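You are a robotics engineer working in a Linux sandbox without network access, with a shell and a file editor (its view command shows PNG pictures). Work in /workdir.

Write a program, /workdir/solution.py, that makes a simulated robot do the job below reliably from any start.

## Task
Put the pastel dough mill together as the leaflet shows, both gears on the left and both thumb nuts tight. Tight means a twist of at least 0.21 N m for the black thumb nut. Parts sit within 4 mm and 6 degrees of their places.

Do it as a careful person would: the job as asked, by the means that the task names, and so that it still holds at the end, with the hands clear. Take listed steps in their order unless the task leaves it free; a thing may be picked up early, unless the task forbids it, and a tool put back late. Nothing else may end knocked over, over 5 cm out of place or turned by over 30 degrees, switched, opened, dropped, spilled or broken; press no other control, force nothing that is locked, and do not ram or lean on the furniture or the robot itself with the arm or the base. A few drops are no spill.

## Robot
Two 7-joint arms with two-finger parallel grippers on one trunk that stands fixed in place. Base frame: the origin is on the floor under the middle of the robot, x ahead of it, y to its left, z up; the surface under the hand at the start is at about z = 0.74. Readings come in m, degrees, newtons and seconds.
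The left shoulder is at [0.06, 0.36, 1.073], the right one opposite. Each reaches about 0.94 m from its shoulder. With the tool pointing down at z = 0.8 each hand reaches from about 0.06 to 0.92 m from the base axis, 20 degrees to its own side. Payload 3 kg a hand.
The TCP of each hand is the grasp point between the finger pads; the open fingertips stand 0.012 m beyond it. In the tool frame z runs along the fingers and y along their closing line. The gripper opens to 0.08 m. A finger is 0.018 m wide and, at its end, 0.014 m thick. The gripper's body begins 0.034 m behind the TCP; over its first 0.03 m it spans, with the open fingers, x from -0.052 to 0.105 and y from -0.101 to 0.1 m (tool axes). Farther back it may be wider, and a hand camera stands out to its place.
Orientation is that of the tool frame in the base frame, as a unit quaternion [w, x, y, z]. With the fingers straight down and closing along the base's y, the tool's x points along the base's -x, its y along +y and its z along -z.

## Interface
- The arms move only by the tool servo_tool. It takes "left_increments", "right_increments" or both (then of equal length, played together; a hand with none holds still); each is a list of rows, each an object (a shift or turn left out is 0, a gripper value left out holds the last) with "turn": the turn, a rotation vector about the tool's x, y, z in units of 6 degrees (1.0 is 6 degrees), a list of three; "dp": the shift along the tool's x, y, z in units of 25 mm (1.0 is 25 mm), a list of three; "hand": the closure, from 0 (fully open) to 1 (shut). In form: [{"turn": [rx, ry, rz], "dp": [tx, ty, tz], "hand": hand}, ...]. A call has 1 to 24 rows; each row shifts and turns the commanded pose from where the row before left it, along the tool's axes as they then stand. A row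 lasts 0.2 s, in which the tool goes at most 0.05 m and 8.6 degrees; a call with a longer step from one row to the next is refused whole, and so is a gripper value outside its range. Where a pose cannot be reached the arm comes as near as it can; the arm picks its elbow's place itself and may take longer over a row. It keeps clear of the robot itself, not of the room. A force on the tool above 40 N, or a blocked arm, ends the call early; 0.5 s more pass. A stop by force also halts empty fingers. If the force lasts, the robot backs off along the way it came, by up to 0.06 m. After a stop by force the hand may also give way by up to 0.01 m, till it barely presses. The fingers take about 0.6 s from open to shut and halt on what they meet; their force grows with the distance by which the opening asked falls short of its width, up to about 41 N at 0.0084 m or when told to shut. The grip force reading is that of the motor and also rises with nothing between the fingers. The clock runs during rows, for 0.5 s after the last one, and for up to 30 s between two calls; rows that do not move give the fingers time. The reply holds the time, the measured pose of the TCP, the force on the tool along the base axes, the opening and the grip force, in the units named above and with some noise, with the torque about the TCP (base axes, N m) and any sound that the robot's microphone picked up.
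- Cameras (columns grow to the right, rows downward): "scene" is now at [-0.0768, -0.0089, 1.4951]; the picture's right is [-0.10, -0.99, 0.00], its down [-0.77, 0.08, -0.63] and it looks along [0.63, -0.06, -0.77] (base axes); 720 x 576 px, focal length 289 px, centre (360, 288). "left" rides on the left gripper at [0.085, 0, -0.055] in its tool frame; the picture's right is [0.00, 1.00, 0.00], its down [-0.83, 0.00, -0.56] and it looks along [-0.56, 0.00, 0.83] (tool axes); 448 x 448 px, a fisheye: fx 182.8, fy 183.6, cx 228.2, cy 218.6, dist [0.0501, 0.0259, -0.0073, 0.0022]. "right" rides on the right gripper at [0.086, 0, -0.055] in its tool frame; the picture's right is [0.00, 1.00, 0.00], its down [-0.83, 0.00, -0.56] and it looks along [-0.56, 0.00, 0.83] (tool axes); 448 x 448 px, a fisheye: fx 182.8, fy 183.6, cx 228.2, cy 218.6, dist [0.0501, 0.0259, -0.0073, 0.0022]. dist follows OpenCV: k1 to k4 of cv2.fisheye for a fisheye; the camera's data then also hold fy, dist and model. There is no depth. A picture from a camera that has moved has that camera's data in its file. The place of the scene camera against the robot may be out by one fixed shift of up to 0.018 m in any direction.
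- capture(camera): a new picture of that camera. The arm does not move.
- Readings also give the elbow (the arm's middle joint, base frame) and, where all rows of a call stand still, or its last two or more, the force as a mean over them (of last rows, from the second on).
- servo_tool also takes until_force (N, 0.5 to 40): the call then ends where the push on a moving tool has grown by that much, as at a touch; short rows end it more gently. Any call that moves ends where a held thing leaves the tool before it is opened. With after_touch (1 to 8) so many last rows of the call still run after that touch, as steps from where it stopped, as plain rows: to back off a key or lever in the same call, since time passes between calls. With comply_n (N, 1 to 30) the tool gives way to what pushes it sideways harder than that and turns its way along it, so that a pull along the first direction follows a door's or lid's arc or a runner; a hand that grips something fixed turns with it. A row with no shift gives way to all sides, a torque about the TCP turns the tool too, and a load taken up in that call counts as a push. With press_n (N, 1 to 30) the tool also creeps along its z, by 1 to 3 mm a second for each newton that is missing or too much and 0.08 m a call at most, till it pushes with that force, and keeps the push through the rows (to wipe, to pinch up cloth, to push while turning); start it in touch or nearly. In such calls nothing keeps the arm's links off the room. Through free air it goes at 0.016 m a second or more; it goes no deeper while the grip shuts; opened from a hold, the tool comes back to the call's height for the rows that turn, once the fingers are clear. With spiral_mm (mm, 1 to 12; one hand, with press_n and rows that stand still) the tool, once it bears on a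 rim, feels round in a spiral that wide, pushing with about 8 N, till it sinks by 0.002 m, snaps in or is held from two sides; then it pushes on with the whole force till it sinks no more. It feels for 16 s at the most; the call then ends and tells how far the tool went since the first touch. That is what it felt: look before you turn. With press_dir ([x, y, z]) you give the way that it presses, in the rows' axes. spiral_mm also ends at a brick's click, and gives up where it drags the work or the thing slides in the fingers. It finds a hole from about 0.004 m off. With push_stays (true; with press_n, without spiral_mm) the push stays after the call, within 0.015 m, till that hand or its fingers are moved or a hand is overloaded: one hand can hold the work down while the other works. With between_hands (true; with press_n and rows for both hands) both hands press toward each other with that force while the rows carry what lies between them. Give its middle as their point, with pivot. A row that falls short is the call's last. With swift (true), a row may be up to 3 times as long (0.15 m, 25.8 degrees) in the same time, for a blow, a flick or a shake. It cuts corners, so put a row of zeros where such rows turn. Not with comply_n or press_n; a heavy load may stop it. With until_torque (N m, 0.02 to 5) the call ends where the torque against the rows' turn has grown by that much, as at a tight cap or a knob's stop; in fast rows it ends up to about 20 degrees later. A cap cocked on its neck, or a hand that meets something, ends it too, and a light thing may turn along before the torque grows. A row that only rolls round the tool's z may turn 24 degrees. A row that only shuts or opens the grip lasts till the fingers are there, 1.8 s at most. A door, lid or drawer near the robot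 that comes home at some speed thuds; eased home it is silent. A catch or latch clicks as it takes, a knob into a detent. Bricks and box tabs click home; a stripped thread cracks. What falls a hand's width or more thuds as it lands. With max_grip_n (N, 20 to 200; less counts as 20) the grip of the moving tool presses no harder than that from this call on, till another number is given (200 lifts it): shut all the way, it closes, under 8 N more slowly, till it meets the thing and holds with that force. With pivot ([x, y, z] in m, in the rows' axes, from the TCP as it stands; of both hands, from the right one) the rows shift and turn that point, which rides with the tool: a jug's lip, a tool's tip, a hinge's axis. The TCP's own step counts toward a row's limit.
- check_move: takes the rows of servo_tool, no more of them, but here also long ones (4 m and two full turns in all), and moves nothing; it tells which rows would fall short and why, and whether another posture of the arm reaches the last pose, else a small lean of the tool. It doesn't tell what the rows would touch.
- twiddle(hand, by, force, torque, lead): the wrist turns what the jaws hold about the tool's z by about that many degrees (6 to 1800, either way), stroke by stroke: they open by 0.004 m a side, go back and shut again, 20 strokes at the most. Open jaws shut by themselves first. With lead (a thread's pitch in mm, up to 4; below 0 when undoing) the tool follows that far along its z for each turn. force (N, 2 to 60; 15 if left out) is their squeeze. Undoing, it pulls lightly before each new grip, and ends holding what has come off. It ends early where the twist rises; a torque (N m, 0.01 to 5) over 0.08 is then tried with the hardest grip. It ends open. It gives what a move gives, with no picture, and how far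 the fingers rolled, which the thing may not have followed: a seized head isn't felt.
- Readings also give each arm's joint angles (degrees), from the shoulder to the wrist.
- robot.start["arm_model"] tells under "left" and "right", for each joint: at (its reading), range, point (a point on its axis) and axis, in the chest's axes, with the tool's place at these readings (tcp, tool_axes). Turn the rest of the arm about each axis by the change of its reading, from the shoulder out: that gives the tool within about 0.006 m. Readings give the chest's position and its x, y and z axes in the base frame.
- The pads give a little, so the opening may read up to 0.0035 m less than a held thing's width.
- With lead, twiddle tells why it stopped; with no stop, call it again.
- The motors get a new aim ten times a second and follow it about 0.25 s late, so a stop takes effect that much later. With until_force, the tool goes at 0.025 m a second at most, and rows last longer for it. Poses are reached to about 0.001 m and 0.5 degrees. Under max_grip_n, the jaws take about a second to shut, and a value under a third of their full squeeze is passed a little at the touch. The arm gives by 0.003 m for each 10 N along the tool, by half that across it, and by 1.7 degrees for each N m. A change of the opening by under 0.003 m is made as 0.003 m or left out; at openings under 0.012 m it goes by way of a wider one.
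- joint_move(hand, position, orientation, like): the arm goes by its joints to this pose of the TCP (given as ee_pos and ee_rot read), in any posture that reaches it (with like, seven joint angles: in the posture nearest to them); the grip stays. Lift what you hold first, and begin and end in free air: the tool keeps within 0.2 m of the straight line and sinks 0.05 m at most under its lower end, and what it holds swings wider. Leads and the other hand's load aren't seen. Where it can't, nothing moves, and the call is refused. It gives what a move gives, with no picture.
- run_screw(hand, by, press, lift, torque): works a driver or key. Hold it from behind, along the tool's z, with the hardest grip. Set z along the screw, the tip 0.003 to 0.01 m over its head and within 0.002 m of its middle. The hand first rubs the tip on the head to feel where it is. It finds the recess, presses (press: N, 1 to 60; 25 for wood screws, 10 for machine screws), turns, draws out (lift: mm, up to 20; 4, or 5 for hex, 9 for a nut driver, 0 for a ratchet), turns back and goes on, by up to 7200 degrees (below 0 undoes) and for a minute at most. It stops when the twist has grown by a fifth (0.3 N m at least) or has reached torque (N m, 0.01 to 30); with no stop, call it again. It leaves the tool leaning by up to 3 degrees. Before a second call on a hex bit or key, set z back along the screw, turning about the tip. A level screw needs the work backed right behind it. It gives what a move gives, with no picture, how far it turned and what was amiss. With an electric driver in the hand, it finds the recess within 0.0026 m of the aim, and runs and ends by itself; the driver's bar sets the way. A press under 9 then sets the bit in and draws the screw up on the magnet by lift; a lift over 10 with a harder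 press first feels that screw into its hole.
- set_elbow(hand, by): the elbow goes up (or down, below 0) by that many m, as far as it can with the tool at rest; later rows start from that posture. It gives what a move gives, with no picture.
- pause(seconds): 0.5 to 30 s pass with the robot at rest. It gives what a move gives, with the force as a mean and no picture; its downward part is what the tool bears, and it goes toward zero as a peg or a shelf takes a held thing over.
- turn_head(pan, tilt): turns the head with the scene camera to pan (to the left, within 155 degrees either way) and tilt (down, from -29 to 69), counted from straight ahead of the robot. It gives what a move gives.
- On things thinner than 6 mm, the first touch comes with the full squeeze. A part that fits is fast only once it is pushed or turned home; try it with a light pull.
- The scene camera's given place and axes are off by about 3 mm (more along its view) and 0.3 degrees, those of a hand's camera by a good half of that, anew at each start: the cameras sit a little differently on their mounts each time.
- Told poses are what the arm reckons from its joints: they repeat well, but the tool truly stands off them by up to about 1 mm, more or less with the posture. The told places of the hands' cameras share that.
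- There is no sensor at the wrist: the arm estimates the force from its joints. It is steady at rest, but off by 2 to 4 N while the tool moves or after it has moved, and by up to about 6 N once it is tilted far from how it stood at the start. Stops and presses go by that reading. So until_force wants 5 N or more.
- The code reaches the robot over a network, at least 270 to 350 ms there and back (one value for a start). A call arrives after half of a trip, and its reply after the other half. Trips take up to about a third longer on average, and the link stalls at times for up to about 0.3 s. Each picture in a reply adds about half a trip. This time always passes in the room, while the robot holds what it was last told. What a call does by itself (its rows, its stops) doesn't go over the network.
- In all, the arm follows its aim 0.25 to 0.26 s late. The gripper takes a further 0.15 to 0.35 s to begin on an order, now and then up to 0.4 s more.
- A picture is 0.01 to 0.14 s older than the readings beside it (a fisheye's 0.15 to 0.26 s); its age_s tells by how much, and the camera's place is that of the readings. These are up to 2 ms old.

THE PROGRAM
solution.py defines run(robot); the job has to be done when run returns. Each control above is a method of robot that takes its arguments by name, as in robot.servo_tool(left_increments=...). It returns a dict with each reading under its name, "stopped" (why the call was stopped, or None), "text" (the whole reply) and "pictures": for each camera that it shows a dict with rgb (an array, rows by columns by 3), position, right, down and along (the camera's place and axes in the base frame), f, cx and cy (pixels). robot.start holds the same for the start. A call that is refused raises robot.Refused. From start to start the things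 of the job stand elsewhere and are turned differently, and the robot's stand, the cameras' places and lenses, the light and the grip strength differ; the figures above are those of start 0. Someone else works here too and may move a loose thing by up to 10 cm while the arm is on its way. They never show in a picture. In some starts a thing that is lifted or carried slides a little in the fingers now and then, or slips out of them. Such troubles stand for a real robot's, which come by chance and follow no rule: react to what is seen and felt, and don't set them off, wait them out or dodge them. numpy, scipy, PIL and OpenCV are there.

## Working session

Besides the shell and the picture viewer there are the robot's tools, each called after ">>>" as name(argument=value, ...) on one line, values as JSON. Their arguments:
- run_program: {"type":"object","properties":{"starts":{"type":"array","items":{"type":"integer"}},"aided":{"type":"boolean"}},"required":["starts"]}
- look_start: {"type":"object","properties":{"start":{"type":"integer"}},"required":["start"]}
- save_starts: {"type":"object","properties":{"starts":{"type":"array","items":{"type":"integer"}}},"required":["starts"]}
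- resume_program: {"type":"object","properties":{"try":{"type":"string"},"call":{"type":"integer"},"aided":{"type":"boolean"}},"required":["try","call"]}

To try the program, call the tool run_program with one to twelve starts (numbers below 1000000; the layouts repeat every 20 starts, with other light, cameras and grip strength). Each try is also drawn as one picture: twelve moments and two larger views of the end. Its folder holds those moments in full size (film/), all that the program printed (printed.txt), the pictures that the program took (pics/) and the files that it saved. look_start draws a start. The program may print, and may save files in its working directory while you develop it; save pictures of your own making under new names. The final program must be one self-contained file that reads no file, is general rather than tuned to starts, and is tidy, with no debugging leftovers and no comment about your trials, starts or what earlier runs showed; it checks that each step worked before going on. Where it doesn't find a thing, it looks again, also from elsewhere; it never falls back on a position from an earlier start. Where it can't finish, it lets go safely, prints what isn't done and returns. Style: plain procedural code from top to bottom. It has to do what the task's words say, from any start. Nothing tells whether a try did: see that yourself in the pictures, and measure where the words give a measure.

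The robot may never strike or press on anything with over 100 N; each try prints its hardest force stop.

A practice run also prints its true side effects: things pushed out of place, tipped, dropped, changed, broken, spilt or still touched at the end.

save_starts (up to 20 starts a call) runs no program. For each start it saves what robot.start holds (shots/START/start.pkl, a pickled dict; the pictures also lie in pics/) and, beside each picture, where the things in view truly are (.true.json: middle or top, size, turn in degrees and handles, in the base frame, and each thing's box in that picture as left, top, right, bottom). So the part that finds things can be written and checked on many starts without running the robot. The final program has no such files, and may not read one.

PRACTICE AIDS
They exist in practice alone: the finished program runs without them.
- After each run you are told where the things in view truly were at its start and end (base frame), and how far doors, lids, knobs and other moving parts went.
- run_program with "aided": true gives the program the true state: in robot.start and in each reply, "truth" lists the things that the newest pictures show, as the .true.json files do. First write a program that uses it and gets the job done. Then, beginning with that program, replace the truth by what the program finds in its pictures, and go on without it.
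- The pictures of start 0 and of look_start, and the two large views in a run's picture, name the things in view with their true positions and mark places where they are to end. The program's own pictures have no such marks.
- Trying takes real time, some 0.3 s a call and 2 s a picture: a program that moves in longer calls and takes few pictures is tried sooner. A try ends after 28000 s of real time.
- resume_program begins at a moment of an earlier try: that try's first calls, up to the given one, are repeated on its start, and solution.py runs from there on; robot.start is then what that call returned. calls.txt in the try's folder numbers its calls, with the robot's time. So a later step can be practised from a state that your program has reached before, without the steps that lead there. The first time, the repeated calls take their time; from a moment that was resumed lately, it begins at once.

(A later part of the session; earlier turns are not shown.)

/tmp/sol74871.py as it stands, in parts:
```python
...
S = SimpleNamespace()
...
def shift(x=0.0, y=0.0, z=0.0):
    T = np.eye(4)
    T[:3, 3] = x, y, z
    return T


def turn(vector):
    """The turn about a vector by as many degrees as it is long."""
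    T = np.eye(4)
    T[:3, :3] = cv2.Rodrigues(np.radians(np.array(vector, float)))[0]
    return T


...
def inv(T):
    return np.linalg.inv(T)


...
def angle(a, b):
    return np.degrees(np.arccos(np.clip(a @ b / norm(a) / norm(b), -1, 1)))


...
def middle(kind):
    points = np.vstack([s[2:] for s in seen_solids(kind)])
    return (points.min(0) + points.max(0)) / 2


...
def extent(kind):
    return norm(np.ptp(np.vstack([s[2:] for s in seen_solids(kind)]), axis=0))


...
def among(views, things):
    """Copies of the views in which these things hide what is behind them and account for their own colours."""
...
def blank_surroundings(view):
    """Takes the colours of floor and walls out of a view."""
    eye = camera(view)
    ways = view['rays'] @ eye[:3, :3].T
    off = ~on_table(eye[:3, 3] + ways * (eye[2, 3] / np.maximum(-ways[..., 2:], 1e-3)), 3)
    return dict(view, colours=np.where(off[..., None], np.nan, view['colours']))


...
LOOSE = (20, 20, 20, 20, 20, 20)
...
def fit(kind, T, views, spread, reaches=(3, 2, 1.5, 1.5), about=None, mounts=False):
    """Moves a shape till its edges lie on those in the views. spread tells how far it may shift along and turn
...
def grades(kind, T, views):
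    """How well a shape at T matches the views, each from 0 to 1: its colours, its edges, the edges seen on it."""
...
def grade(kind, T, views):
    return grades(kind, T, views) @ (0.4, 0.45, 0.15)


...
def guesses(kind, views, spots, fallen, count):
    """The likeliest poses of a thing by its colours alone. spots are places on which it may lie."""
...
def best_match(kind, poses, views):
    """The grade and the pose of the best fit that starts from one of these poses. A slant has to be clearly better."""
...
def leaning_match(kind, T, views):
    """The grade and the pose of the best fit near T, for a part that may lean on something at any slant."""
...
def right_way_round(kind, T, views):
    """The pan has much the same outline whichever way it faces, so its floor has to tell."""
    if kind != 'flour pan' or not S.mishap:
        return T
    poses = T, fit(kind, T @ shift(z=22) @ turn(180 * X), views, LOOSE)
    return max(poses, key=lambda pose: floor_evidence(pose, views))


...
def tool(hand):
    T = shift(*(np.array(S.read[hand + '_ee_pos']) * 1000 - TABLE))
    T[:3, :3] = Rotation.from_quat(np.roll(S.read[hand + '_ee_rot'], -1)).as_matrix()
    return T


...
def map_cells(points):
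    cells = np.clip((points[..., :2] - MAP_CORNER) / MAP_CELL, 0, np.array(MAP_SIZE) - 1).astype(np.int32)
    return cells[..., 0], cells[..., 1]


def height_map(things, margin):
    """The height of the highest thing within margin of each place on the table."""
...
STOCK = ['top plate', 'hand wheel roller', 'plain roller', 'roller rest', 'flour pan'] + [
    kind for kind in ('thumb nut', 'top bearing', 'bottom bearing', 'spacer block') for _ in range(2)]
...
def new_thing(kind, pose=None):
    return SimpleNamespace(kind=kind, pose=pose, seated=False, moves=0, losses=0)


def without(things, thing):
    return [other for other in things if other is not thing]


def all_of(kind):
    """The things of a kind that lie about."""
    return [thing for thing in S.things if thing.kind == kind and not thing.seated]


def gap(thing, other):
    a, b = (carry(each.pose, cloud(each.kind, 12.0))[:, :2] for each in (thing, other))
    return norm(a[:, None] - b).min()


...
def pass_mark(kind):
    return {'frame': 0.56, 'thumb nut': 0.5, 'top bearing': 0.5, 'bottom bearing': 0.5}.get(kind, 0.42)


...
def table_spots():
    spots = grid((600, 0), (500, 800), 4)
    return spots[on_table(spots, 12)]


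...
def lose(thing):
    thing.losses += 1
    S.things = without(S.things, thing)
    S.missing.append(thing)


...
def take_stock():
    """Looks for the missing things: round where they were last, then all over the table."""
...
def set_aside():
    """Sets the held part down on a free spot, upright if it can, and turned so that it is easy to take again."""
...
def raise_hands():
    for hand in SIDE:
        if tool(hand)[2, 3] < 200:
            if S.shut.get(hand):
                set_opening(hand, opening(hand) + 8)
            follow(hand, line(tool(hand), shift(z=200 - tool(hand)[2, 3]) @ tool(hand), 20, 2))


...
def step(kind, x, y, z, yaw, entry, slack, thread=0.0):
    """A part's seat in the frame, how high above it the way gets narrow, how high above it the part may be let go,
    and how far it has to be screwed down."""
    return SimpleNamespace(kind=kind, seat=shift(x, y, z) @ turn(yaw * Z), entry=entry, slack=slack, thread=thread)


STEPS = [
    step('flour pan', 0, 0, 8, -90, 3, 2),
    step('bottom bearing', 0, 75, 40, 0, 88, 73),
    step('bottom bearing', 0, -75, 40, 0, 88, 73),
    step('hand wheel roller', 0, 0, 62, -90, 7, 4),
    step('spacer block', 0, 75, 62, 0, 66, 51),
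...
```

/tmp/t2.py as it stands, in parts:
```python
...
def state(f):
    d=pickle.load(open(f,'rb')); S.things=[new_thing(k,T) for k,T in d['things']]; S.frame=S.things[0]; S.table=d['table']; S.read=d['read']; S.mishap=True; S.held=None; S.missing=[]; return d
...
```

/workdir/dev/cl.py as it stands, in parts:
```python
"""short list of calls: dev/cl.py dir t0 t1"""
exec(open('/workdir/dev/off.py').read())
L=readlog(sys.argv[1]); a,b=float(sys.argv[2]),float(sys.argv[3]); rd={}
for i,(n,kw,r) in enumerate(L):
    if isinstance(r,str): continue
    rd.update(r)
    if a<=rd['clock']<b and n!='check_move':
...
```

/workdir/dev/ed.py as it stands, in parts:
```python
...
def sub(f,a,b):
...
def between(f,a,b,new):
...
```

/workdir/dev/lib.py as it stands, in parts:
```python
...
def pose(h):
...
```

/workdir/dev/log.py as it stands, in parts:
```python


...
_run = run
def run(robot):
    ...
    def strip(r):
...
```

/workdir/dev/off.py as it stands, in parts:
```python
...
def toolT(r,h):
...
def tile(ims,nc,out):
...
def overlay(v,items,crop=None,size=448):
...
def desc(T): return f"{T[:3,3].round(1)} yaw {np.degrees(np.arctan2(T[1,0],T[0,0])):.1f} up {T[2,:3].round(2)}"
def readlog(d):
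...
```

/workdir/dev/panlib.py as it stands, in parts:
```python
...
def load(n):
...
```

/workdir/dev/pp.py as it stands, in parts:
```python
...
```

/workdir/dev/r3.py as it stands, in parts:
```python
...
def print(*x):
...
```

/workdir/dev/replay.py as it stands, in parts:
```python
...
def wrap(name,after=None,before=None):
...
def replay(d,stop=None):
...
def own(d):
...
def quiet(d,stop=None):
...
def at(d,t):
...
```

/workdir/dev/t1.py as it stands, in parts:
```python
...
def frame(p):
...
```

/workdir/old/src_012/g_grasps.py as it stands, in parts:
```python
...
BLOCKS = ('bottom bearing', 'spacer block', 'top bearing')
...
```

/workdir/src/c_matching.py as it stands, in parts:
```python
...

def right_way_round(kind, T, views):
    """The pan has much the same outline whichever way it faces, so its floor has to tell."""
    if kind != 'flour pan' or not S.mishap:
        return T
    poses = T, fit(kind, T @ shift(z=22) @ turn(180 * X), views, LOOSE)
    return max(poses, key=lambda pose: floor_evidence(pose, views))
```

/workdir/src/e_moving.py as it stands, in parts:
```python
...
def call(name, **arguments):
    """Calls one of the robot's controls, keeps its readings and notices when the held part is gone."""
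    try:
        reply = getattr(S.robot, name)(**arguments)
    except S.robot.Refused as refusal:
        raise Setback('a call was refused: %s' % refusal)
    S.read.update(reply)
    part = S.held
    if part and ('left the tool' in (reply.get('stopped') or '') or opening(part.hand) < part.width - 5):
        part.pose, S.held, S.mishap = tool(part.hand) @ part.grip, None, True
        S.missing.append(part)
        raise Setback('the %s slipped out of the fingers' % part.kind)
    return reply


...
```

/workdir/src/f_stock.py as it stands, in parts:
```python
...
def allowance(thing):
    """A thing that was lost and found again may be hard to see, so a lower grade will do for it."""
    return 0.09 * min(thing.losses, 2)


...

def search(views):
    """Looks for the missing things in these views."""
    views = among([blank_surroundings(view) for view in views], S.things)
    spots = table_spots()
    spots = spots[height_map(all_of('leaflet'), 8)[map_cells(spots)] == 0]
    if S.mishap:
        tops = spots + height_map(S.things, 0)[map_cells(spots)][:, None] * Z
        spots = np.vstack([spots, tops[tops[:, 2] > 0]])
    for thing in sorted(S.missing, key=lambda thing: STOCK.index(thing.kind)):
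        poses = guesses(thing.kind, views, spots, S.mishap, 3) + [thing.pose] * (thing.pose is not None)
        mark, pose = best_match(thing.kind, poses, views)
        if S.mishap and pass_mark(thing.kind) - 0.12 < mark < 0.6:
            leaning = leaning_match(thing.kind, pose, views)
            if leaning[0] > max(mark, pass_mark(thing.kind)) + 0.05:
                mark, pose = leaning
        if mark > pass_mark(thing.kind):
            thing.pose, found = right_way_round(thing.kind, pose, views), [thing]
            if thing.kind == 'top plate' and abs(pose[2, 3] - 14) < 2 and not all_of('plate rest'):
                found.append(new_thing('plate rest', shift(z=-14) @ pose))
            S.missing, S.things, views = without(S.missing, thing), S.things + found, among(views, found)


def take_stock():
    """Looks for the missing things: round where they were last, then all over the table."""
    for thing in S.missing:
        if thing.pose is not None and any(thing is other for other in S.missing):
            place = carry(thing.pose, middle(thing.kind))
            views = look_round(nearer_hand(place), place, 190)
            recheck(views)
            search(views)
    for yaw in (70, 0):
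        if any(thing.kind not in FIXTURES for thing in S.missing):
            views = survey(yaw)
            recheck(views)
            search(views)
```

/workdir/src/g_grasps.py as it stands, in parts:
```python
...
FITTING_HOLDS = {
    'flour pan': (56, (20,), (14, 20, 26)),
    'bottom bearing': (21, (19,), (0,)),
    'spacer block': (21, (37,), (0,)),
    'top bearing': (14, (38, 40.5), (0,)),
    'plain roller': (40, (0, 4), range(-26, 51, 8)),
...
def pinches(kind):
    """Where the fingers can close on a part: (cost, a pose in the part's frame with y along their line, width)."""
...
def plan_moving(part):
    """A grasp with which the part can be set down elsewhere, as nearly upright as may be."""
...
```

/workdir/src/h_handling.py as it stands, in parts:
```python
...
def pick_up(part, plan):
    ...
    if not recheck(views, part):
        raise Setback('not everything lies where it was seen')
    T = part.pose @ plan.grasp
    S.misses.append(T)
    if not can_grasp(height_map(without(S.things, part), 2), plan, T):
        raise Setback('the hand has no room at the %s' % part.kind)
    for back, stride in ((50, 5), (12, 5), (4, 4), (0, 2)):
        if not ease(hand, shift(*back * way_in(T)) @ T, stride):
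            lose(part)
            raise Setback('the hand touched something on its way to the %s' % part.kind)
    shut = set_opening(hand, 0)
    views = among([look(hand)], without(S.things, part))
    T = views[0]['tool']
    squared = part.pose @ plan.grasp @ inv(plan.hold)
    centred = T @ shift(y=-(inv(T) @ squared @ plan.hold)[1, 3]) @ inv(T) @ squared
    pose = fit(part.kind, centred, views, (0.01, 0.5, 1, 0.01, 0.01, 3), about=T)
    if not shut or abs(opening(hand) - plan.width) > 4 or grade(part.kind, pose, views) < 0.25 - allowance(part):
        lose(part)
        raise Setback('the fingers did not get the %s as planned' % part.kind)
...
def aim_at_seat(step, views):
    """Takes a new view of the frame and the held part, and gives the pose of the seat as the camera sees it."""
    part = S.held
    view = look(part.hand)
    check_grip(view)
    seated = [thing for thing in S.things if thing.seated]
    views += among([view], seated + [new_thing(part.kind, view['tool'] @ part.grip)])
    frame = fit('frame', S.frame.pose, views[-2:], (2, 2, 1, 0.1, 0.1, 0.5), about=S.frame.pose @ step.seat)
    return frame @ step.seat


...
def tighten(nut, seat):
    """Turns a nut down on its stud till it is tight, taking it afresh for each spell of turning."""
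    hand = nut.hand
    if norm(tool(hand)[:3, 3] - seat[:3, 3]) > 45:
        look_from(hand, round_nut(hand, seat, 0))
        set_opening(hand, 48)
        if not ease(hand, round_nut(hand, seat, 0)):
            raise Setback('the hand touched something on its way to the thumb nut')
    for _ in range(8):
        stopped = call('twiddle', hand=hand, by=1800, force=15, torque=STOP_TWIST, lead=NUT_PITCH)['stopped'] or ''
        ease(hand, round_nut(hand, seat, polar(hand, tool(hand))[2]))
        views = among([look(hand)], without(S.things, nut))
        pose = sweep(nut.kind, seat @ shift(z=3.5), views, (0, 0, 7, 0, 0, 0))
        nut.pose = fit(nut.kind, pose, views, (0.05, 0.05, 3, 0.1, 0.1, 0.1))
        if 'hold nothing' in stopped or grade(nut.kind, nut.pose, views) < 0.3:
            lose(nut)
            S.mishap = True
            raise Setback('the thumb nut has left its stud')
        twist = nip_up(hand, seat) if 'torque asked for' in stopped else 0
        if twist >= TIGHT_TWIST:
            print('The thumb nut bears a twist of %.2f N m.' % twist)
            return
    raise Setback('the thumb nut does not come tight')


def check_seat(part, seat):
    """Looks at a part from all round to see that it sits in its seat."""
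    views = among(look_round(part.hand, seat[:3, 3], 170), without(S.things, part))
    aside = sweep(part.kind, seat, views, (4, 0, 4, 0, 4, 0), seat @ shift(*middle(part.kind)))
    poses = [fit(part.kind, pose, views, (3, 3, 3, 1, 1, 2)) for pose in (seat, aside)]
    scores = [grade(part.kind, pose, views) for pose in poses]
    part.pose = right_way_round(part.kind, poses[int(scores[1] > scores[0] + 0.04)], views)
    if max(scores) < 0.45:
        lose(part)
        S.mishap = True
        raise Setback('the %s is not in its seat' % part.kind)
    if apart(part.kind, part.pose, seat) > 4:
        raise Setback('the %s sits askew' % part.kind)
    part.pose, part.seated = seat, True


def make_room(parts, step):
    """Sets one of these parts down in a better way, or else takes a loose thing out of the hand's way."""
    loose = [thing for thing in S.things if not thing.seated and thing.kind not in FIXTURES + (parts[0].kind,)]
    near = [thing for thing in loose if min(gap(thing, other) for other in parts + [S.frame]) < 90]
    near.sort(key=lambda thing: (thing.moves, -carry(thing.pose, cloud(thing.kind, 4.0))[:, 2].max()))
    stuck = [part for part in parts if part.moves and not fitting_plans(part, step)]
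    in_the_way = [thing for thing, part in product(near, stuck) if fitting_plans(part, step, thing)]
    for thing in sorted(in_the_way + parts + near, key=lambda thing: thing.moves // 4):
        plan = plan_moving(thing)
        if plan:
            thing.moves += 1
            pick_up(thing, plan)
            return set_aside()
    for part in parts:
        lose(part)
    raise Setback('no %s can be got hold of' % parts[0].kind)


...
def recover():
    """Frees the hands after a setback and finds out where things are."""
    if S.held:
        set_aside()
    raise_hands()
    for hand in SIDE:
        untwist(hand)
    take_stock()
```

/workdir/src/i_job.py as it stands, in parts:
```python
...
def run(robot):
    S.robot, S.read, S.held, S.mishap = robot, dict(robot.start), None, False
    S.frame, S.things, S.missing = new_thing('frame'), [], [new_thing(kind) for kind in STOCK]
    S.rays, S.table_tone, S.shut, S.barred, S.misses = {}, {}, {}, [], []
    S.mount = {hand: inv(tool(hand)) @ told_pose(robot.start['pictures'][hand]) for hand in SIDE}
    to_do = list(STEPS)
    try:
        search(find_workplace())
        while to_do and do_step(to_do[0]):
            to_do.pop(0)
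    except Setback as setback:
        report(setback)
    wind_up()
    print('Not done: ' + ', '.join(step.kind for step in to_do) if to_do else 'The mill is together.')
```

```bash
cd /workdir; grep -c drop runs/049_*/story.txt | tr '\n' ' '; echo; for s in 20 26 34 22 23 35 25 29 37; do echo "== $s"; grep -n drop runs/049_start$s/story.txt | tail -1 | cut -d: -f1 | { read n; sed -n "$((n-1)),$((n+3))p" runs/049_start$s/story.txt; }; done; echo == 28;  sed -n '/714 drop/,$p' runs/049_start28/story.txt | head -30
```

```text
runs/049_start20/story.txt:2 runs/049_start22/story.txt:7 runs/049_start23/story.txt:5 runs/049_start25/story.txt:6 runs/049_start26/story.txt:2 runs/049_start28/story.txt:3 runs/049_start29/story.txt:6 runs/049_start31/story.txt:8 runs/049_start32/story.txt:8 runs/049_start34/story.txt:2 runs/049_start35/story.txt:4 runs/049_start37/story.txt:8 
== 20
322 bottom bearing -68,245,1 up-0.0,0.0,1.0 True w21/21 ln0
353 drop 0,0,171 up0.0,0.0,1.0
376 hand wheel roller 111,-66,27 up0.1,0.0,1.0 False w40/40 ln29
431 !! the fingers did not get the hand wheel roller as planned
450 plain roller -85,-252,40 up-0.0,-0.0,1.0 False w40/40 ln1
== 26
305 bottom bearing -158,310,1 up-0.0,0.0,1.0 True w21/21 ln0
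334 drop -1,-66,173 up-0.0,0.0,1.0
357 hand wheel roller 15,-276,40 up-0.0,0.0,1.0 False w40/40 ln0
455 spacer block -54,163,1 up-0.0,0.0,1.0 False w21/21 ln0
489 top plate -133,1,15 up0.0,-0.0,1.0 False w58/58 ln8
== 34
272 bottom bearing -66,374,0 up0.0,-0.0,1.0 True w21/21 ln8
301 drop 14,-30,161 up-0.0,-0.0,1.0
362 plain roller -68,-235,41 up0.0,0.0,1.0 False w40/40 ln16
406 spacer block -75,154,42 up-0.0,-0.0,-1.0 False w21/21 ln4
467 top plate -157,21,15 up-0.0,-0.0,1.0 False w58/58 ln8
== 22
1320 thumb nut -112,-254,1 up0.0,-0.0,1.0 True w31/31 ln0
1352 drop -26,-25,163 up0.0,0.0,1.0
1461 thumb nut -201,-261,2 up0.0,-0.0,1.0 True w31/31 ln0
1850 !! no thumb nut is to be seen
1957 !! no thumb nut is to be seen
== 23
1146 top bearing -72,255,-0 up-0.0,-0.0,1.0 True w14/14 ln0
1173 drop 1,75,172 up-0.0,0.0,1.0
1254 top bearing 192,-160,0 up0.0,0.0,1.0 True w14/14 ln0
1410 !! no top bearing is to be seen
1508 !! no top bearing is to be seen
== 35
706 spacer block -197,334,1 up0.0,-0.0,1.0 True w21/21 ln0
734 drop -19,43,172 up0.0,0.0,1.0
826 !! no spacer block is to be seen
920 !! no spacer block is to be seen
1025 !! no spacer block is to be seen
== 25
1188 top bearing 134,237,-0 up-0.0,-0.0,1.0 True w14/14 ln0
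1216 drop 6,-68,172 up-0.0,0.0,1.0
1239 top plate -140,-15,14 up-0.0,-0.0,1.0 False w58/58 ln8
1306 top plate 132,-250,0 up0.0,0.0,1.0 False w58/58 ln0
1362 !! no top bearing can be got hold of
== 29
831 top bearing -18,260,0 up0.0,-0.0,1.0 True w14/14 ln0
857 drop 17,17,173 up-0.0,0.0,1.0
870 thumb nut -101,-161,1 up0.0,0.0,1.0 False w31/31 ln0
921 top plate -134,38,15 up-0.0,0.0,1.0 False w58/58 ln24
974 top plate 42,260,0 up-0.0,0.0,1.0 False w58/58 ln0
== 37
1502 thumb nut 12,-460,-0 up0.0,-0.0,1.0 True w31/31 ln0
1533 drop 34,-128,153 up0.0,-0.0,1.0
1548 !! no thumb nut can be got hold of
1580 !! no thumb nut can be got hold of
1598 !! no thumb nut can be got hold of
== 28
714 drop 0,75,163 up-0.0,0.0,1.0
741 spacer block -197,185,1 up-0.0,-0.0,1.0 True w21/21 ln0
799 !! the spacer block is not in its seat
813 spacer block 0,75,105 up0.0,0.0,1.0 True w21/21 ln1
864 !! the spacer block is not in its seat
878 spacer block 0,75,105 up0.0,0.0,1.0 True w21/21 ln1
931 !! the spacer block is not in its seat
945 spacer block -0,76,105 up-0.0,-0.0,1.0 True w21/21 ln2
1010 !! the spacer block is not in its seat
1024 spacer block -0,76,105 up-0.0,-0.0,1.0 True w21/21 ln2
1088 !! the spacer block is not in its seat
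1115 spacer block -0,76,105 up-0.0,0.0,1.0 True w21/21 ln2
1172 !! the spacer block is not in its seat
1186 spacer block -21,72,130 up-1.0,-0.1,-0.2 False w21/21 ln12
1228 !! the hand has no room at the spacer block
1228 spacer block -25,73,130 up-1.0,-0.1,-0.2 False w21/21 ln39
1293 spacer block -8,330,0 up0.0,-0.0,1.0 True w21/21 ln0
1442 !! the spacer block does not go into its seat
1458 spacer block 12,331,0 up0.0,-0.0,1.0 True w21/21 ln0
1605 !! the spacer block does not go into its seat
1621 spacer block 12,331,0 up0.0,-0.0,1.0 True w21/21 ln0
1765 !! the spacer block does not go into its seat
1781 spacer block 12,331,0 up0.0,-0.0,1.0 True w21/21 ln0
1918 !! the spacer block does not go into its seat
1933 spacer block 12,331,0 up0.0,-0.0,1.0 True w21/21 ln0
2078 !! the spacer block does not go into its seat
2094 spacer block 12,331,0 up0.0,-0.0,1.0 True w21/21 ln0
2167 !! the spacer block does not go into its seat
2182 spacer block 12,331,0 up0.0,-0.0,1.0 True w21/21 ln0
2260 !! the spacer block does not go into its seat
```

```bash
cd /workdir && cat > dev/slips.py <<'E'
exec(open('/workdir/dev/off.py').read())
lay=pickle.load(open('/workdir/dev/layouts.pkl','rb'))
rows=[]
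for d in sorted(glob.glob('runs/0[1-9]*_start*')):
    if not os.path.exists(d+'/log.pkl'): continue
    s=int(d.split('start')[1]); F=lay[s%20][0]; rd={}
    for i,(n,kw,r) in enumerate(readlog(d)):
        if isinstance(r,str): continue
        old=dict(rd); rd.update(r)
        if 'left the tool' in (r.get('stopped') or ''):
            h='left' if 'left hand' in r['stopped'] else 'right'
            T=toolT(rd,h); p=(inv(F)@T)[:3,3]
            rows.append(np.r_[p,old[h+'_width']*1000])
A=np.array(rows); print(len(A),'slips')
over=(np.abs(A[:,0])<75)&(np.abs(A[:,1])<125)
print('over the frame',over.sum(),' widths',A[over,3].round())
print('height quartiles',np.percentile(A[:,2],[0,25,50,75,100]).round())
small=A[:,3]<38; print('small parts',small.sum(),'over frame',(small&over).sum())
print(A[small&over].round())
E
python3 dev/slips.py
```

```text
104 slips
over the frame 19  widths [21. 20. 21. 21. 30. 31. 30. 30. 30. 21. 56. 56.  2. 55. 58. 31. 21. 21. 21.]
height quartiles [ 34.  65.  97. 130. 206.]
small parts 63 over frame 15
[[ -61.  105.  167.   21.]
 [  -1.  -74.  197.   20.]
 [  -1.   77.  192.   21.]
 [  19.   70.  184.   21.]
 [  28. -105.  193.   30.]
 [ -23.   65.  194.   31.]
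 [ -20.   73.  185.   30.]
 [  29.  -80.  206.   30.]
 [  37.  -87.  205.   30.]
 [   1.   74.  191.   21.]
 [ -32.   37.  198.    2.]
 [ -45.    9.  188.   31.]
 [  64.  119.  172.   21.]
 [  51.   62.  173.   21.]
 [  47.   15.  128.   21.]]
```

```bash
cd /workdir && cat > dev/slips.py <<'E'
exec(open('/workdir/dev/off.py').read())
lay=pickle.load(open('/workdir/dev/layouts.pkl','rb'))
out={}
for d in sorted(glob.glob('runs/0[1-9]*_start*')):
    if not os.path.exists(d+'/log.pkl'): continue
    src=open(d+'/solution.py').read()
    if src.count('development only')>1: continue
    s=int(d.split('start')[1]); F=lay[s%20][0]; rd={}; o=out.setdefault(d[5:8],[0]); o[0]+=1
    for i,(n,kw,r) in enumerate(readlog(d)):
        if isinstance(r,str): continue
        old=dict(rd); rd.update(r)
        if 'left the tool' in (r.get('stopped') or ''):
            h='left' if 'left hand' in r['stopped'] else 'right'
            p=(inv(F)@toolT(rd,h))[:3,3]
            o.append('w%.0f'%(old[h+'_width']*1000)+('(%.0f,%.0f)'%tuple(p[:2]) if abs(p[0])<75 and abs(p[1])<125 else ''))
for k,v in out.items(): print(k,*v)
E
python3 dev/slips.py; grep -h "slipped" runs/023*/printed.txt runs/031*/printed.txt runs/046*/printed.txt | sed 's/At [0-9]* s, //' | sort | uniq -c
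```

```text
010 12
011 2
012 12 w39 w56 w56 w56 w56 w21 w36
013 12 w13 w21 w36 w40 w58 w40 w13 w13
014 12 w21 w21 w21 w21 w21 w21 w13
015 12 w21 w13 w58 w39 w21(-61,105) w20(-1,-74) w39
017 12 w58 w40 w30 w21(-1,77) w36 w58 w21 w30 w56 w21 w21(19,70)
018 12 w21 w21 w31
032 2 w55 w55 w58 w40 w21
048 12 w13 w31(-45,9) w21(64,119) w58 w56 w39 w21
      5 the bottom bearing slipped out of the fingers.
      6 the flour pan slipped out of the fingers.
      1 the hand wheel roller slipped out of the fingers.
      5 the spacer block slipped out of the fingers.
      1 the top bearing slipped out of the fingers.
      2 the top plate slipped out of the fingers.
```

```bash
cd /workdir && cat > dev/state.py <<'E'
"""saves the program's state at a time of a logged run: dev/state.py dir t name"""
exec(open('/workdir/dev/replay.py').read())
d=sys.argv[1]; os.chdir('/tmp'); d='/workdir/'+d; own(d); last=[]
wrap('look',lambda v,h: last.append(v))
quiet(d,at(d,float(sys.argv[2]))+1)
st={k:v for k,v in vars(S).items() if k!='robot'}
pickle.dump((st,last[-6:]),open('/tmp/st_%s.pkl'%sys.argv[3],'wb'))
for t in S.things+S.missing:
    if not t.seated and t.pose is not None: print(t.kind,desc(t.pose),'| rel',(inv(S.frame.pose)@t.pose)[:3,3].round())
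E
(python3 dev/state.py runs/049_start25 1361 25 > /tmp/o25 2>&1; python3 dev/state.py runs/049_start37 1547 37 > /tmp/o37 2>&1) & python3 dev/state.py runs/049_start29 1030 29 > /tmp/o29 2>&1; wait; tail -n 12 /tmp/o25 /tmp/o29 /tmp/o37; sed -n '/857 drop/,$p' runs/049_start29/story.txt | head -7
```

```text
==> /tmp/o25 <==
frame [508.1  50.   -0.5] yaw -0.0 up [-0. -0.  1.] | rel [-0.  0. -0.]
leaflet [729.9 351.9   5. ] yaw -101.2 up [0.   0.87 0.48] | rel [222. 302.   6.]
plate rest [367.4  35.3   0. ] yaw -91.5 up [ 0. -0.  1.] | rel [-141.  -15.    0.]
roller rest [ 443.5 -246.1   -0.3] yaw -83.2 up [-0. -0.  1.] | rel [ -64. -296.    0.]
thumb nut [ 309.9 -162.     0.7] yaw -103.6 up [-0. -0.  1.] | rel [-198. -212.    1.]
thumb nut [291.5 -84.6   0.9] yaw -163.6 up [0. 0. 1.] | rel [-216. -135.    1.]
top plate [ 660. -300.    0.] yaw -90.0 up [0. 0. 1.] | rel [ 152. -350.    0.]
top bearing [595.6  22.3  10.8] yaw 161.5 up [-0.  1. -0.] | rel [ 88. -28.  11.]

==> /tmp/o29 <==
frame [558.   -0.   -0.3] yaw -0.1 up [-0. -0.  1.] | rel [-0. -0.  0.]
leaflet [751.8 273.4   5. ] yaw -83.1 up [0.   0.87 0.48] | rel [193. 274.   5.]
plate rest [424.3  38.4  -0. ] yaw -100.7 up [-0.  0.  1.] | rel [-134.   38.    0.]
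roller rest [ 547.8 -310.4    0. ] yaw 84.4 up [-0. -0.  1.] | rel [ -10. -310.    0.]
thumb nut [ 402.4 -170.1    0.8] yaw -180.0 up [0. 0. 1.] | rel [-155. -170.    1.]
thumb nut [ 400. -240.    0.] yaw -150.0 up [0. 0. 1.] | rel [-158. -240.    0.]
top plate [600. 360.   0.] yaw -90.0 up [0. 0. 1.] | rel [ 42. 360.   0.]
top bearing [726.8 112.8  10.4] yaw 15.8 up [0. 1. 0.] | rel [169. 113.  11.]

==> /tmp/o37 <==
frame [607.9  99.6  -0.3] yaw 0.0 up [-0. -0.  1.] | rel [0. 0. 0.]
leaflet [825.4 332.7   5. ] yaw -93.0 up [0.   0.87 0.48] | rel [218. 233.   6.]
plate rest [454.1  99.2  -0. ] yaw 87.5 up [ 0. -0.  1.] | rel [-154.   -0.    0.]
roller rest [ 577.8 -136.9    0.1] yaw -89.6 up [0. 0. 1.] | rel [ -30. -236.    0.]
thumb nut [642.3 -28.6 153.1] yaw -32.3 up [ 0.01 -0.01  1.  ] | rel [  34. -128.  153.]
857 drop 17,17,173 up-0.0,0.0,1.0
870 thumb nut -101,-161,1 up0.0,0.0,1.0 False w31/31 ln0
921 top plate -134,38,15 up-0.0,0.0,1.0 False w58/58 ln24
974 top plate 42,260,0 up-0.0,0.0,1.0 False w58/58 ln0
1020 !! no top bearing can be got hold of
1058 !! no top bearing can be got hold of
1085 !! no top bearing can be got hold of
```

```bash
cd /workdir && cat dev/ed.py && diff -rq src old/src_046; python3 - <<'E'
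exec(open('/workdir/dev/ed.py').read())
between('g',"def pinches(kind):","@lru_cache(None)\ndef moving_holds",'''def pinches(kind):
    """Where the fingers can close on a part: (cost, a pose in the part's frame with y along their line, width)."""
    half = middle(kind)[2]
    centre = shift(z={'top bearing': 11, 'thumb nut': 18.5}.get(kind, half))
    width = 21 if kind in BLOCKS else FITTING_HOLDS[kind][0]
    reach = 80 if kind == 'top plate' else 40 * (extent(kind) > 100)
    found = [(abs(x) / 20, shift(x) @ centre, width) for x in range(-reach, reach + 1, 20)]
    if extent(kind) < 100:
        found.append((1, shift(z=half) @ turn(90 * X), 2 * half))
    if kind in BLOCKS:
        found.append((1, centre @ turn(90 * Z), 36))
    if kind == 'top bearing':
        found += [(2, shift(z=34) @ turn(yaw * Z), 14) for yaw in range(0, 180, 30)]
    for x, s in product((0, -20, 20), (-1, 1)) if kind == 'flour pan' else ():
        found += [(2 + abs(x) / 20, shift(x, 26 * s, 11) @ turn(90 * X), 22), (5, shift(x, 26.5 * s, 18), 2)]
    return found


''')
E
sed -n '/^def pinches/,/^def stances/p' src/g_grasps.py
python3 dev/state.py runs/049_start37 1579 37 | tail -2
cat > dev/st1.py <<'E'
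exec(open('/workdir/dev/off.py').read())
park=lambda h:None; within_reach=lambda h,p:True
for n in sys.argv[1:]:
    st,views=pickle.load(open('/tmp/st_%s.pkl'%n,'rb')); vars(S).update(st); S.things=S.things+S.missing; p=S.things[-1]; t0=time.time()
    pl=plan_moving(p); print(n,p.kind,desc(p.pose),pl and (pl.hand,round(pl.cost,1),pl.width,pl.span,round(angle(-Z,(pl.pose@pl.grasp)[:3,2]))),'%.0fs'%(time.time()-t0))
E
python3 dev/st1.py 25 29 37
```

```text
import glob,os
F={os.path.basename(p)[0]:p for p in glob.glob('/workdir/src/*.py')}
def sub(f,a,b):
    p=F[f]; s=open(p).read(); assert s.count(a)==1,(f,a,s.count(a)); open(p,'w').write(s.replace(a,b))
def between(f,a,b,new):
    p=F[f]; s=open(p).read(); i=s.index(a); j=s.index(b,i) if b else len(s); open(p,'w').write(s[:i]+new+s[j:])
def pinches(kind):
    """Where the fingers can close on a part: (cost, a pose in the part's frame with y along their line, width)."""
    half = middle(kind)[2]
    centre = shift(z={'top bearing': 11, 'thumb nut': 18.5}.get(kind, half))
    width = 21 if kind in BLOCKS else FITTING_HOLDS[kind][0]
    reach = 80 if kind == 'top plate' else 40 * (extent(kind) > 100)
    found = [(abs(x) / 20, shift(x) @ centre, width) for x in range(-reach, reach + 1, 20)]
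    if extent(kind) < 100:
        found.append((1, shift(z=half) @ turn(90 * X), 2 * half))
    if kind in BLOCKS:
        found.append((1, centre @ turn(90 * Z), 36))
    if kind == 'top bearing':
        found += [(2, shift(z=34) @ turn(yaw * Z), 14) for yaw in range(0, 180, 30)]
    for x, s in product((0, -20, 20), (-1, 1)) if kind == 'flour pan' else ():
        found += [(2 + abs(x) / 20, shift(x, 26 * s, 11) @ turn(90 * X), 22), (5, shift(x, 26.5 * s, 18), 2)]
    return found


@lru_cache(None)
def moving_holds(kind):
    """Grasps from all sides, for standing a part up or for taking it to a better place."""
    leans = range(-32, 33, 8) if kind in ROLLERS + ('top plate',) else range(0, 360, 8)
    holds = []
    for (cost, pinch, width), flip, lean, back in product(pinches(kind), (0, 180), leans, (0, 4, 8, 11)):
        grasp = pinch @ turn(flip * Z) @ DOWN @ turn(lean * Y) @ shift(z=-back)
        for cost_down, _, _ in ways_down(kind, inv(grasp))[:1] if suits(kind, grasp, width) else ():
            holds.append((cost + cost_down + back / 8, grasp, width))
    return holds


def stances(part):
roller rest [ 577.8 -136.9    0.1] yaw -89.6 up [0. 0. 1.] | rel [ -30. -236.    0.]
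thumb nut [917.  -36.5   9.8] yaw -21.7 up [-0.    0.93  0.37] | rel [ 309. -136.   10.]
25 top bearing [595.6  22.3  10.8] yaw 161.5 up [-0.  1. -0.] ('right', np.float64(12.4), np.float64(43.0), np.float64(43.0), 12) 12s
29 top bearing [726.8 112.8  10.4] yaw 15.8 up [0. 1. 0.] ('left', np.float64(11.8), np.float64(43.0), np.float64(43.0), 8) 1s
37 thumb nut [917.  -36.5   9.8] yaw -21.7 up [-0.    0.93  0.37] ('right', np.float64(8.3), 31, 37.0, 36) 6s
```

```bash
cd /workdir && python3 dev/cl.py runs/049_start28 712 802 | grep cap; python3 dev/pp.py runs/049_start28 viz/a.png $(python3 dev/cl.py runs/049_start28 712 740 | grep cap | cut -d' ' -f1 | head -3) $(python3 dev/cl.py runs/049_start28 780 802 | grep cap | cut -d' ' -f1 | tail -1)
```

```text
306 cap l 0  731 [607. 123. 194.] ln0 w24.8 F2  
308 cap l 0  736 [608. 124. 190.] ln0 w24.8 F1  
310 cap l 0  741 [608. 124. 190.] ln0 w24.8 F1  
313 cap l 0  750 [411. 236.  98.] ln0 w24.8 F1  
316 cap l 0  756 [410. 235. 119.] ln0 w40.7 F1  
322 cap l 0  766 [411. 234.  38.] ln0 w20.7 F2  
325 cap l 0  774 [606. 126. 211.] ln1 w20.7 F2  
328 cap l 0  778 [607. 124. 176.] ln1 w20.7 F2  
335 cap l 0  788 [608. 124. 170.] ln0 w28.9 F2  
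337 cap l 0  793 [607. 124. 172.] ln0 w28.9 F2  
339 cap l 0  799 [607. 124. 172.] ln0 w28.9 F1  
```

View /workdir/viz/a.png

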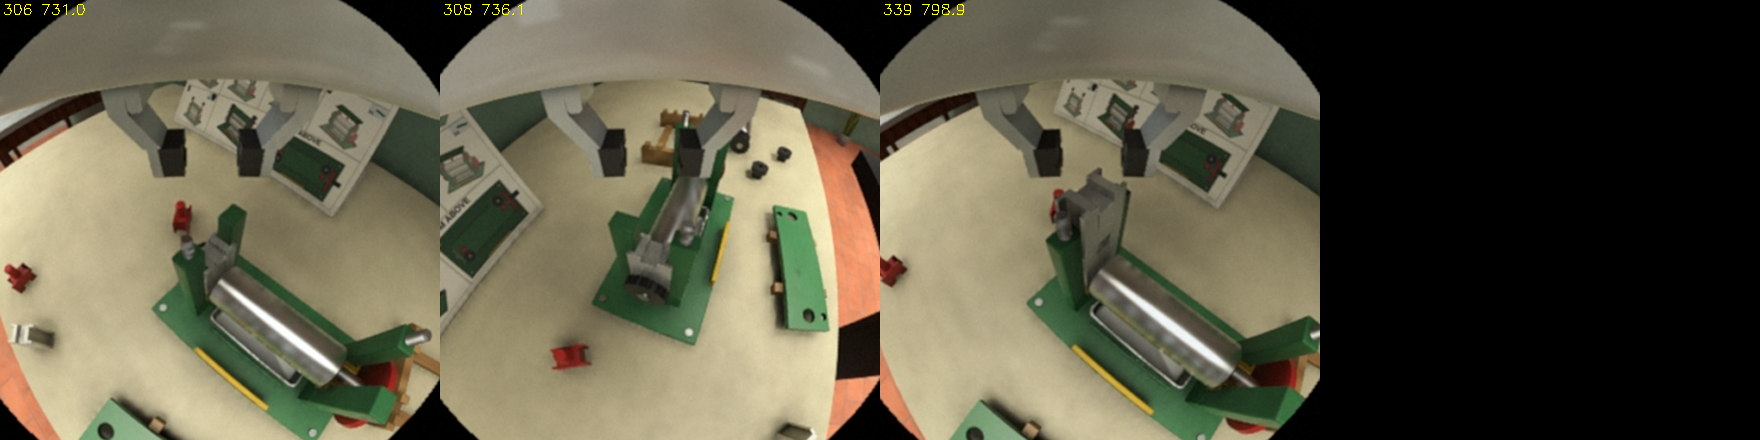

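```bash
cd /workdir && cat > dev/q1.py <<'E'
exec(open('/workdir/dev/replay.py').read())
d='/workdir/runs/049_start28'; os.chdir('/tmp'); own(d); a=at(d,714)
def bm(r,kind,poses,views):
    if R.i>=a:
        print(R.i,kind,'%.2f'%r[0],'' if r[1] is None else desc(inv(S.frame.pose)@r[1]),len(poses),file=sys.stderr)
        if kind=='spacer block':
            T=S.frame.pose@STEPS[4].seat; m,P=_bm(kind,[T],views); print('   seat',grades(kind,T,views),grade(kind,T,views),m,desc(inv(S.frame.pose)@P),file=sys.stderr)
_bm=best_match
wrap('best_match',bm)
wrap('leaning_match',lambda r,*k: R.i>=a and print('  lean %.2f'%r[0],desc(inv(S.frame.pose)@r[1]),file=sys.stderr))
wrap('lose',lambda r,t: R.i>=a and print('  lose',t.kind,desc(inv(S.frame.pose)@t.pose),file=sys.stderr))
quiet(d,at(d,813))
E
python3 dev/q1.py 2>&1 | grep -v "top \|thumb\|roller"
```

```text
310 spacer block 0.51 [-197.   185.     1.4] yaw 140.5 up [-0. -0.  1.] 5
   seat [0.7  0.61 0.65] 0.6506005684899279 0.6767069955465842 [-0.2 74.9 62.6] yaw -0.1 up [-0.  0.  1.]
310 spacer block 0.47 [23.8 75.2 85.3] yaw 11.6 up [-1. -0. -0.] 10
   seat [0.7  0.61 0.65] 0.6506005684899279 0.6767069955465842 [-0.2 74.9 62.6] yaw -0.1 up [-0.  0.  1.]
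  lean 0.48 [19.5 76.7 87.4] yaw 77.6 up [-1.   -0.03 -0.01]
316 spacer block 0.68 [-196.8  184.7    0.9] yaw 140.1 up [-0. -0.  1.] 5
   seat [0.   0.17 0.35] 0.12676207065927597 0.1305394150524707 [ 0.  75.1 62. ] yaw 0.0 up [0. 0. 1.]
  lose spacer block [-0.2 75.2 62. ] yaw 0.6 up [-0.01  0.    1.  ]
346 spacer block 0.72 [  0.2  75.1 105. ] yaw 0.3 up [0.01 0.01 1.  ] 10
   seat [-0.52  0.23  0.67] -0.0024620431671799566 0.2492726284409853 [-9.1 70.8 62. ] yaw 13.1 up [ 0. -0.  1.]
```

```bash
cd /workdir; python3 - <<'E'
exec(open('/workdir/dev/off.py').read())
lay=pickle.load(open('/workdir/dev/layouts.pkl','rb'))
for d in sorted(glob.glob('runs/01[57]_start*')):
    s=int(d.split('start')[1]); F=lay[s%20][0]; rd={}
    for i,(n,kw,r) in enumerate(readlog(d)):
        if isinstance(r,str): continue
        rd.update(r)
        if 'left the tool' in (r.get('stopped') or ''):
            h='left' if 'left hand' in r['stopped'] else 'right'
            p=(inv(F)@toolT(rd,h))[:3,3]
            if abs(p[0])<75 and abs(p[1])<125:
                print(d,rd['clock'],p.round(),r['stopped'][:18],len(kw.get(h+'_increments',[])),'guarded' if 'until_force' in kw else '')
                print('   ',' | '.join(l.strip()[:70] for l in open(d+'/printed.txt').readlines()[-4:]))
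E
```

```text
runs/015_start65 418.6 [-61. 105. 167.] stopped in row 20  24 
    At 596 s, the spacer block slipped out of the fingers. | At 670 s, not everything lies where it was seen. | The mill is together. | real 1774 cpu 62
runs/015_start65 596.5 [ -1. -74. 197.] stopped in row 11  13 
    At 596 s, the spacer block slipped out of the fingers. | At 670 s, not everything lies where it was seen. | The mill is together. | real 1774 cpu 62
runs/017_start67 186.6 [ -1.  77. 192.] stopped in row 17  20 
    At 1294 s, the top plate slipped out of the fingers. | At 1626 s, the thumb nut has turned in the fingers. | The mill is together. | real 1865 cpu 104
runs/017_start78 177.1 [ 19.  70. 184.] stopped in row 12  16 
    At 177 s, the bottom bearing slipped out of the fingers. | The mill is together. | real 1334 cpu 69
```

```bash
cd /workdir && grep -n "mishap\|losses\|allowance" src/*.py && python3 - <<'E'
exec(open('/workdir/dev/ed.py').read())
sub('c','''def right_way_round(kind, T, views):
    """The pan has much the same outline whichever way it faces, so its floor has to tell."""
    if kind != 'flour pan' or not S.mishap:
        return T
    poses = T, fit(kind, T @ shift(z=22) @ turn(180 * X), views, LOOSE)
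''','''def right_way_round(thing, T, views):
    """A pan that may have fallen has much the same outline whichever way it faces, so its floor has to tell."""
    if thing.kind != 'flour pan' or not thing.losses:
        return T
    poses = T, fit(thing.kind, T @ shift(z=22) @ turn(180 * X), views, LOOSE)
''')
sub('e','''        part.pose, S.held, S.mishap = tool(part.hand) @ part.grip, None, True
        S.missing.append(part)
''','''        part.pose, S.held = tool(part.hand) @ part.grip, None
        lose(part)
''')
sub('f','''    """A thing that was lost and found again may be hard to see, so a lower grade will do for it."""
    return 0.09 * min(thing.losses, 2)
''','''    """A thing that was lost and found again more than once is hard to see, so a lower grade will do for it."""
    return 0.09 * np.clip(thing.losses - 1, 0, 2)
''')
between('f','def search(views):','def take_stock():','''def locate(thing, views, spots):
    """The grade and the pose of the best match for a thing. Once lost, it may lie in any way, on other things too,
    or it may have fallen into a seat."""
    kind, fallen, poses = thing.kind, thing.losses > 0, []
    if fallen:
        tops = spots + height_map(S.things, 0)[map_cells(spots)][:, None] * Z
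        spots = np.vstack([spots, tops[tops[:, 2] > 0]])
        poses = [thing.pose] + [S.frame.pose @ step.seat for step in STEPS if step.kind == kind]
    mark, pose = best_match(kind, guesses(kind, views, spots, fallen, 3) + poses, views)
    if fallen and pass_mark(kind) - 0.12 < mark < 0.6:
        leaning = leaning_match(kind, pose, views)
        if leaning[0] > max(mark, pass_mark(kind)) + 0.05:
            return leaning
    return mark, pose


def search(views):
    """Looks for the missing things in these views."""
    views = among([blank_surroundings(view) for view in views], S.things)
    spots = table_spots()
    spots = spots[height_map(all_of('leaflet'), 8)[map_cells(spots)] == 0]
    for thing in sorted(S.missing, key=lambda thing: STOCK.index(thing.kind)):
        mark, pose = locate(thing, views, spots)
        if mark > pass_mark(thing.kind):
            thing.pose, found = right_way_round(thing, pose, views), [thing]
            if thing.kind == 'top plate' and abs(pose[2, 3] - 14) < 2 and not all_of('plate rest'):
                found.append(new_thing('plate rest', shift(z=-14) @ pose))
            S.missing, S.things, views = without(S.missing, thing), S.things + found, among(views, found)


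''')
sub('h','''            lose(nut)
            S.mishap = True
''','''            lose(nut)
''')
sub('h','''        lose(part)
        S.mishap = True
''','''        lose(part)
''')
sub('h',"right_way_round(part.kind, poses","right_way_round(part, poses")
sub('h','''    if S.held:
        set_aside()
    raise_hands()
''','''    part = S.held
    if part:
        set_aside()
        lose(part)
    raise_hands()
''')
sub('h',"    near = [thing for thing in loose if min(gap(thing, other) for other in parts + [S.frame]) < 90]\n",
        "    near = [thing for thing in loose if thing.moves < 3 and min(gap(thing, each) for each in parts + [S.frame]) < 90]\n")
sub('i',"S.robot, S.read, S.held, S.mishap = robot, dict(robot.start), None, False","S.robot, S.read, S.held = robot, dict(robot.start), None")
E
grep -n "mishap" src/*.py; awk 'length>120' src/*.py
```

```text
src/c_matching.py:291:    if kind != 'flour pan' or not S.mishap:
src/e_moving.py:34:        part.pose, S.held, S.mishap = tool(part.hand) @ part.grip, None, True
src/f_stock.py:13:    return SimpleNamespace(kind=kind, pose=pose, seated=False, moves=0, losses=0)
src/f_stock.py:38:def allowance(thing):
src/f_stock.py:40:    return 0.09 * min(thing.losses, 2)
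src/f_stock.py:100:    thing.losses += 1
src/f_stock.py:116:            if mark > pass_mark(thing.kind) - allowance(thing):
src/f_stock.py:129:    if S.mishap:
src/f_stock.py:133:        poses = guesses(thing.kind, views, spots, S.mishap, 3) + [thing.pose] * (thing.pose is not None)
src/f_stock.py:135:        if S.mishap and pass_mark(thing.kind) - 0.12 < mark < 0.6:
src/h_handling.py:32:    if not shut or abs(opening(hand) - plan.width) > 4 or grade(part.kind, pose, views) < 0.25 - allowance(part):
src/h_handling.py:182:            S.mishap = True
src/h_handling.py:200:        S.mishap = True
src/i_job.py:66:    S.robot, S.read, S.held, S.mishap = robot, dict(robot.start), None, False
```

```bash
cd /workdir && for s in 20 36; do grep -n "drop\|top p" runs/047_start$s/printed.txt | grep -A4 drop | tail -6; done; sed -n '519,523p' runs/047_start20/calls.txt | cut -c1-80;  sed -n '415,419p' runs/047_start36/calls.txt | cut -c1-80
```

```text
19:   top p -131,-1,14 up0.0,-0.0,1.0 fit
20:1157 drop way -73,-4,173 up0.0,-0.0,1.0
22:   1246 no top plate can be got hold of
23:   1293 no top plate can be got hold of
24:   1337 no top plate can be got hold of
25:   1381 no top plate can be got hold of
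11:   top p -151,-14,15 up0.0,0.0,1.0 fit
12:948 drop way -88,-16,168 up-0.0,-0.0,1.0
13:   top p -96,-23,11 up-0.0,-0.2,1.0 move w58/61 ln34
14:   1016 the fingers did not get the top plate as
15:   1044 no top plate can be got hold of
16:   1106 no top plate can be got hold of
519 1157.9 s servo_tool
520 1163.6 s servo_tool
521 1164.6 s servo_tool
522 1169.8 s servo_tool
523 1170.1 s capture
415 948.3 s servo_tool
416 949.5 s servo_tool
417 954.8 s servo_tool
418 957.0 s joint_move
419 962.7 s servo_tool
```

```bash
cd /workdir && (python3 dev/state.py runs/047_start20 1245 p20 > /tmp/o1 2>&1 &  python3 dev/state.py runs/047_start36 1043 p36 > /tmp/o2 2>&1; wait); cat /tmp/o1 /tmp/o2; cat > dev/st2.py <<'E'
exec(open('/workdir/dev/off.py').read())
ims=[]
for n in sys.argv[1:]:
    st,views=pickle.load(open('/tmp/st_%s.pkl'%n,'rb')); vars(S).update(st); S.things=S.things+S.missing
    for v in views[-3:-1]: ims.append(overlay(v,[(t.kind,t.pose) for t in S.things if t.kind in('top plate','plate rest')],size=440))
tile(ims,4,'viz/a.png')
E
python3 dev/st2.py p20 p36
```

```text
frame [557.8 -49.9  -0.1] yaw 0.0 up [0. 0. 1.] | rel [0. 0. 0.]
leaflet [701.6 292.9   5. ] yaw -94.8 up [0.   0.87 0.48] | rel [144. 343.   5.]
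plate rest [428.9 -52.    0.1] yaw -90.5 up [-0. -0.  1.] | rel [-129.   -2.    0.]
roller rest [ 511.2 -292.9   -0.2] yaw 101.7 up [0. 0. 1.] | rel [ -47. -243.    0.]
thumb nut [ 369.1 -408.     0.3] yaw 163.7 up [-0.  0.  1.] | rel [-189. -358.    1.]
thumb nut [ 600. -500.    0.] yaw 90.0 up [0. 0. 1.] | rel [  42. -450.    0.]
top plate [473.7 -73.5  21.4] yaw -95.6 up [-0.02  0.21  0.98] | rel [-84. -24.  21.]
frame [458.   49.8  -0. ] yaw -0.1 up [-0.  0.  1.] | rel [-0.  0. -0.]
leaflet [657.6 339.7   5. ] yaw -90.6 up [0.   0.87 0.48] | rel [199. 290.   5.]
plate rest [307.4  35.8   0.4] yaw -109.3 up [0. 0. 1.] | rel [-151.  -14.    0.]
roller rest [ 459.7 -250.4    0.1] yaw 88.5 up [ 0. -0.  1.] | rel [   2. -300.    0.]
thumb nut [ 264.7 -153.8    1.1] yaw 62.4 up [-0. -0.  1.] | rel [-193. -204.    1.]
thumb nut [ 303.1 -223.3    1.1] yaw -164.5 up [0. 0. 1.] | rel [-155. -273.    1.]
top plate [361.2  26.2  11.3] yaw -94.7 up [-0.05 -0.17  0.98] | rel [-97. -24.  11.]
```

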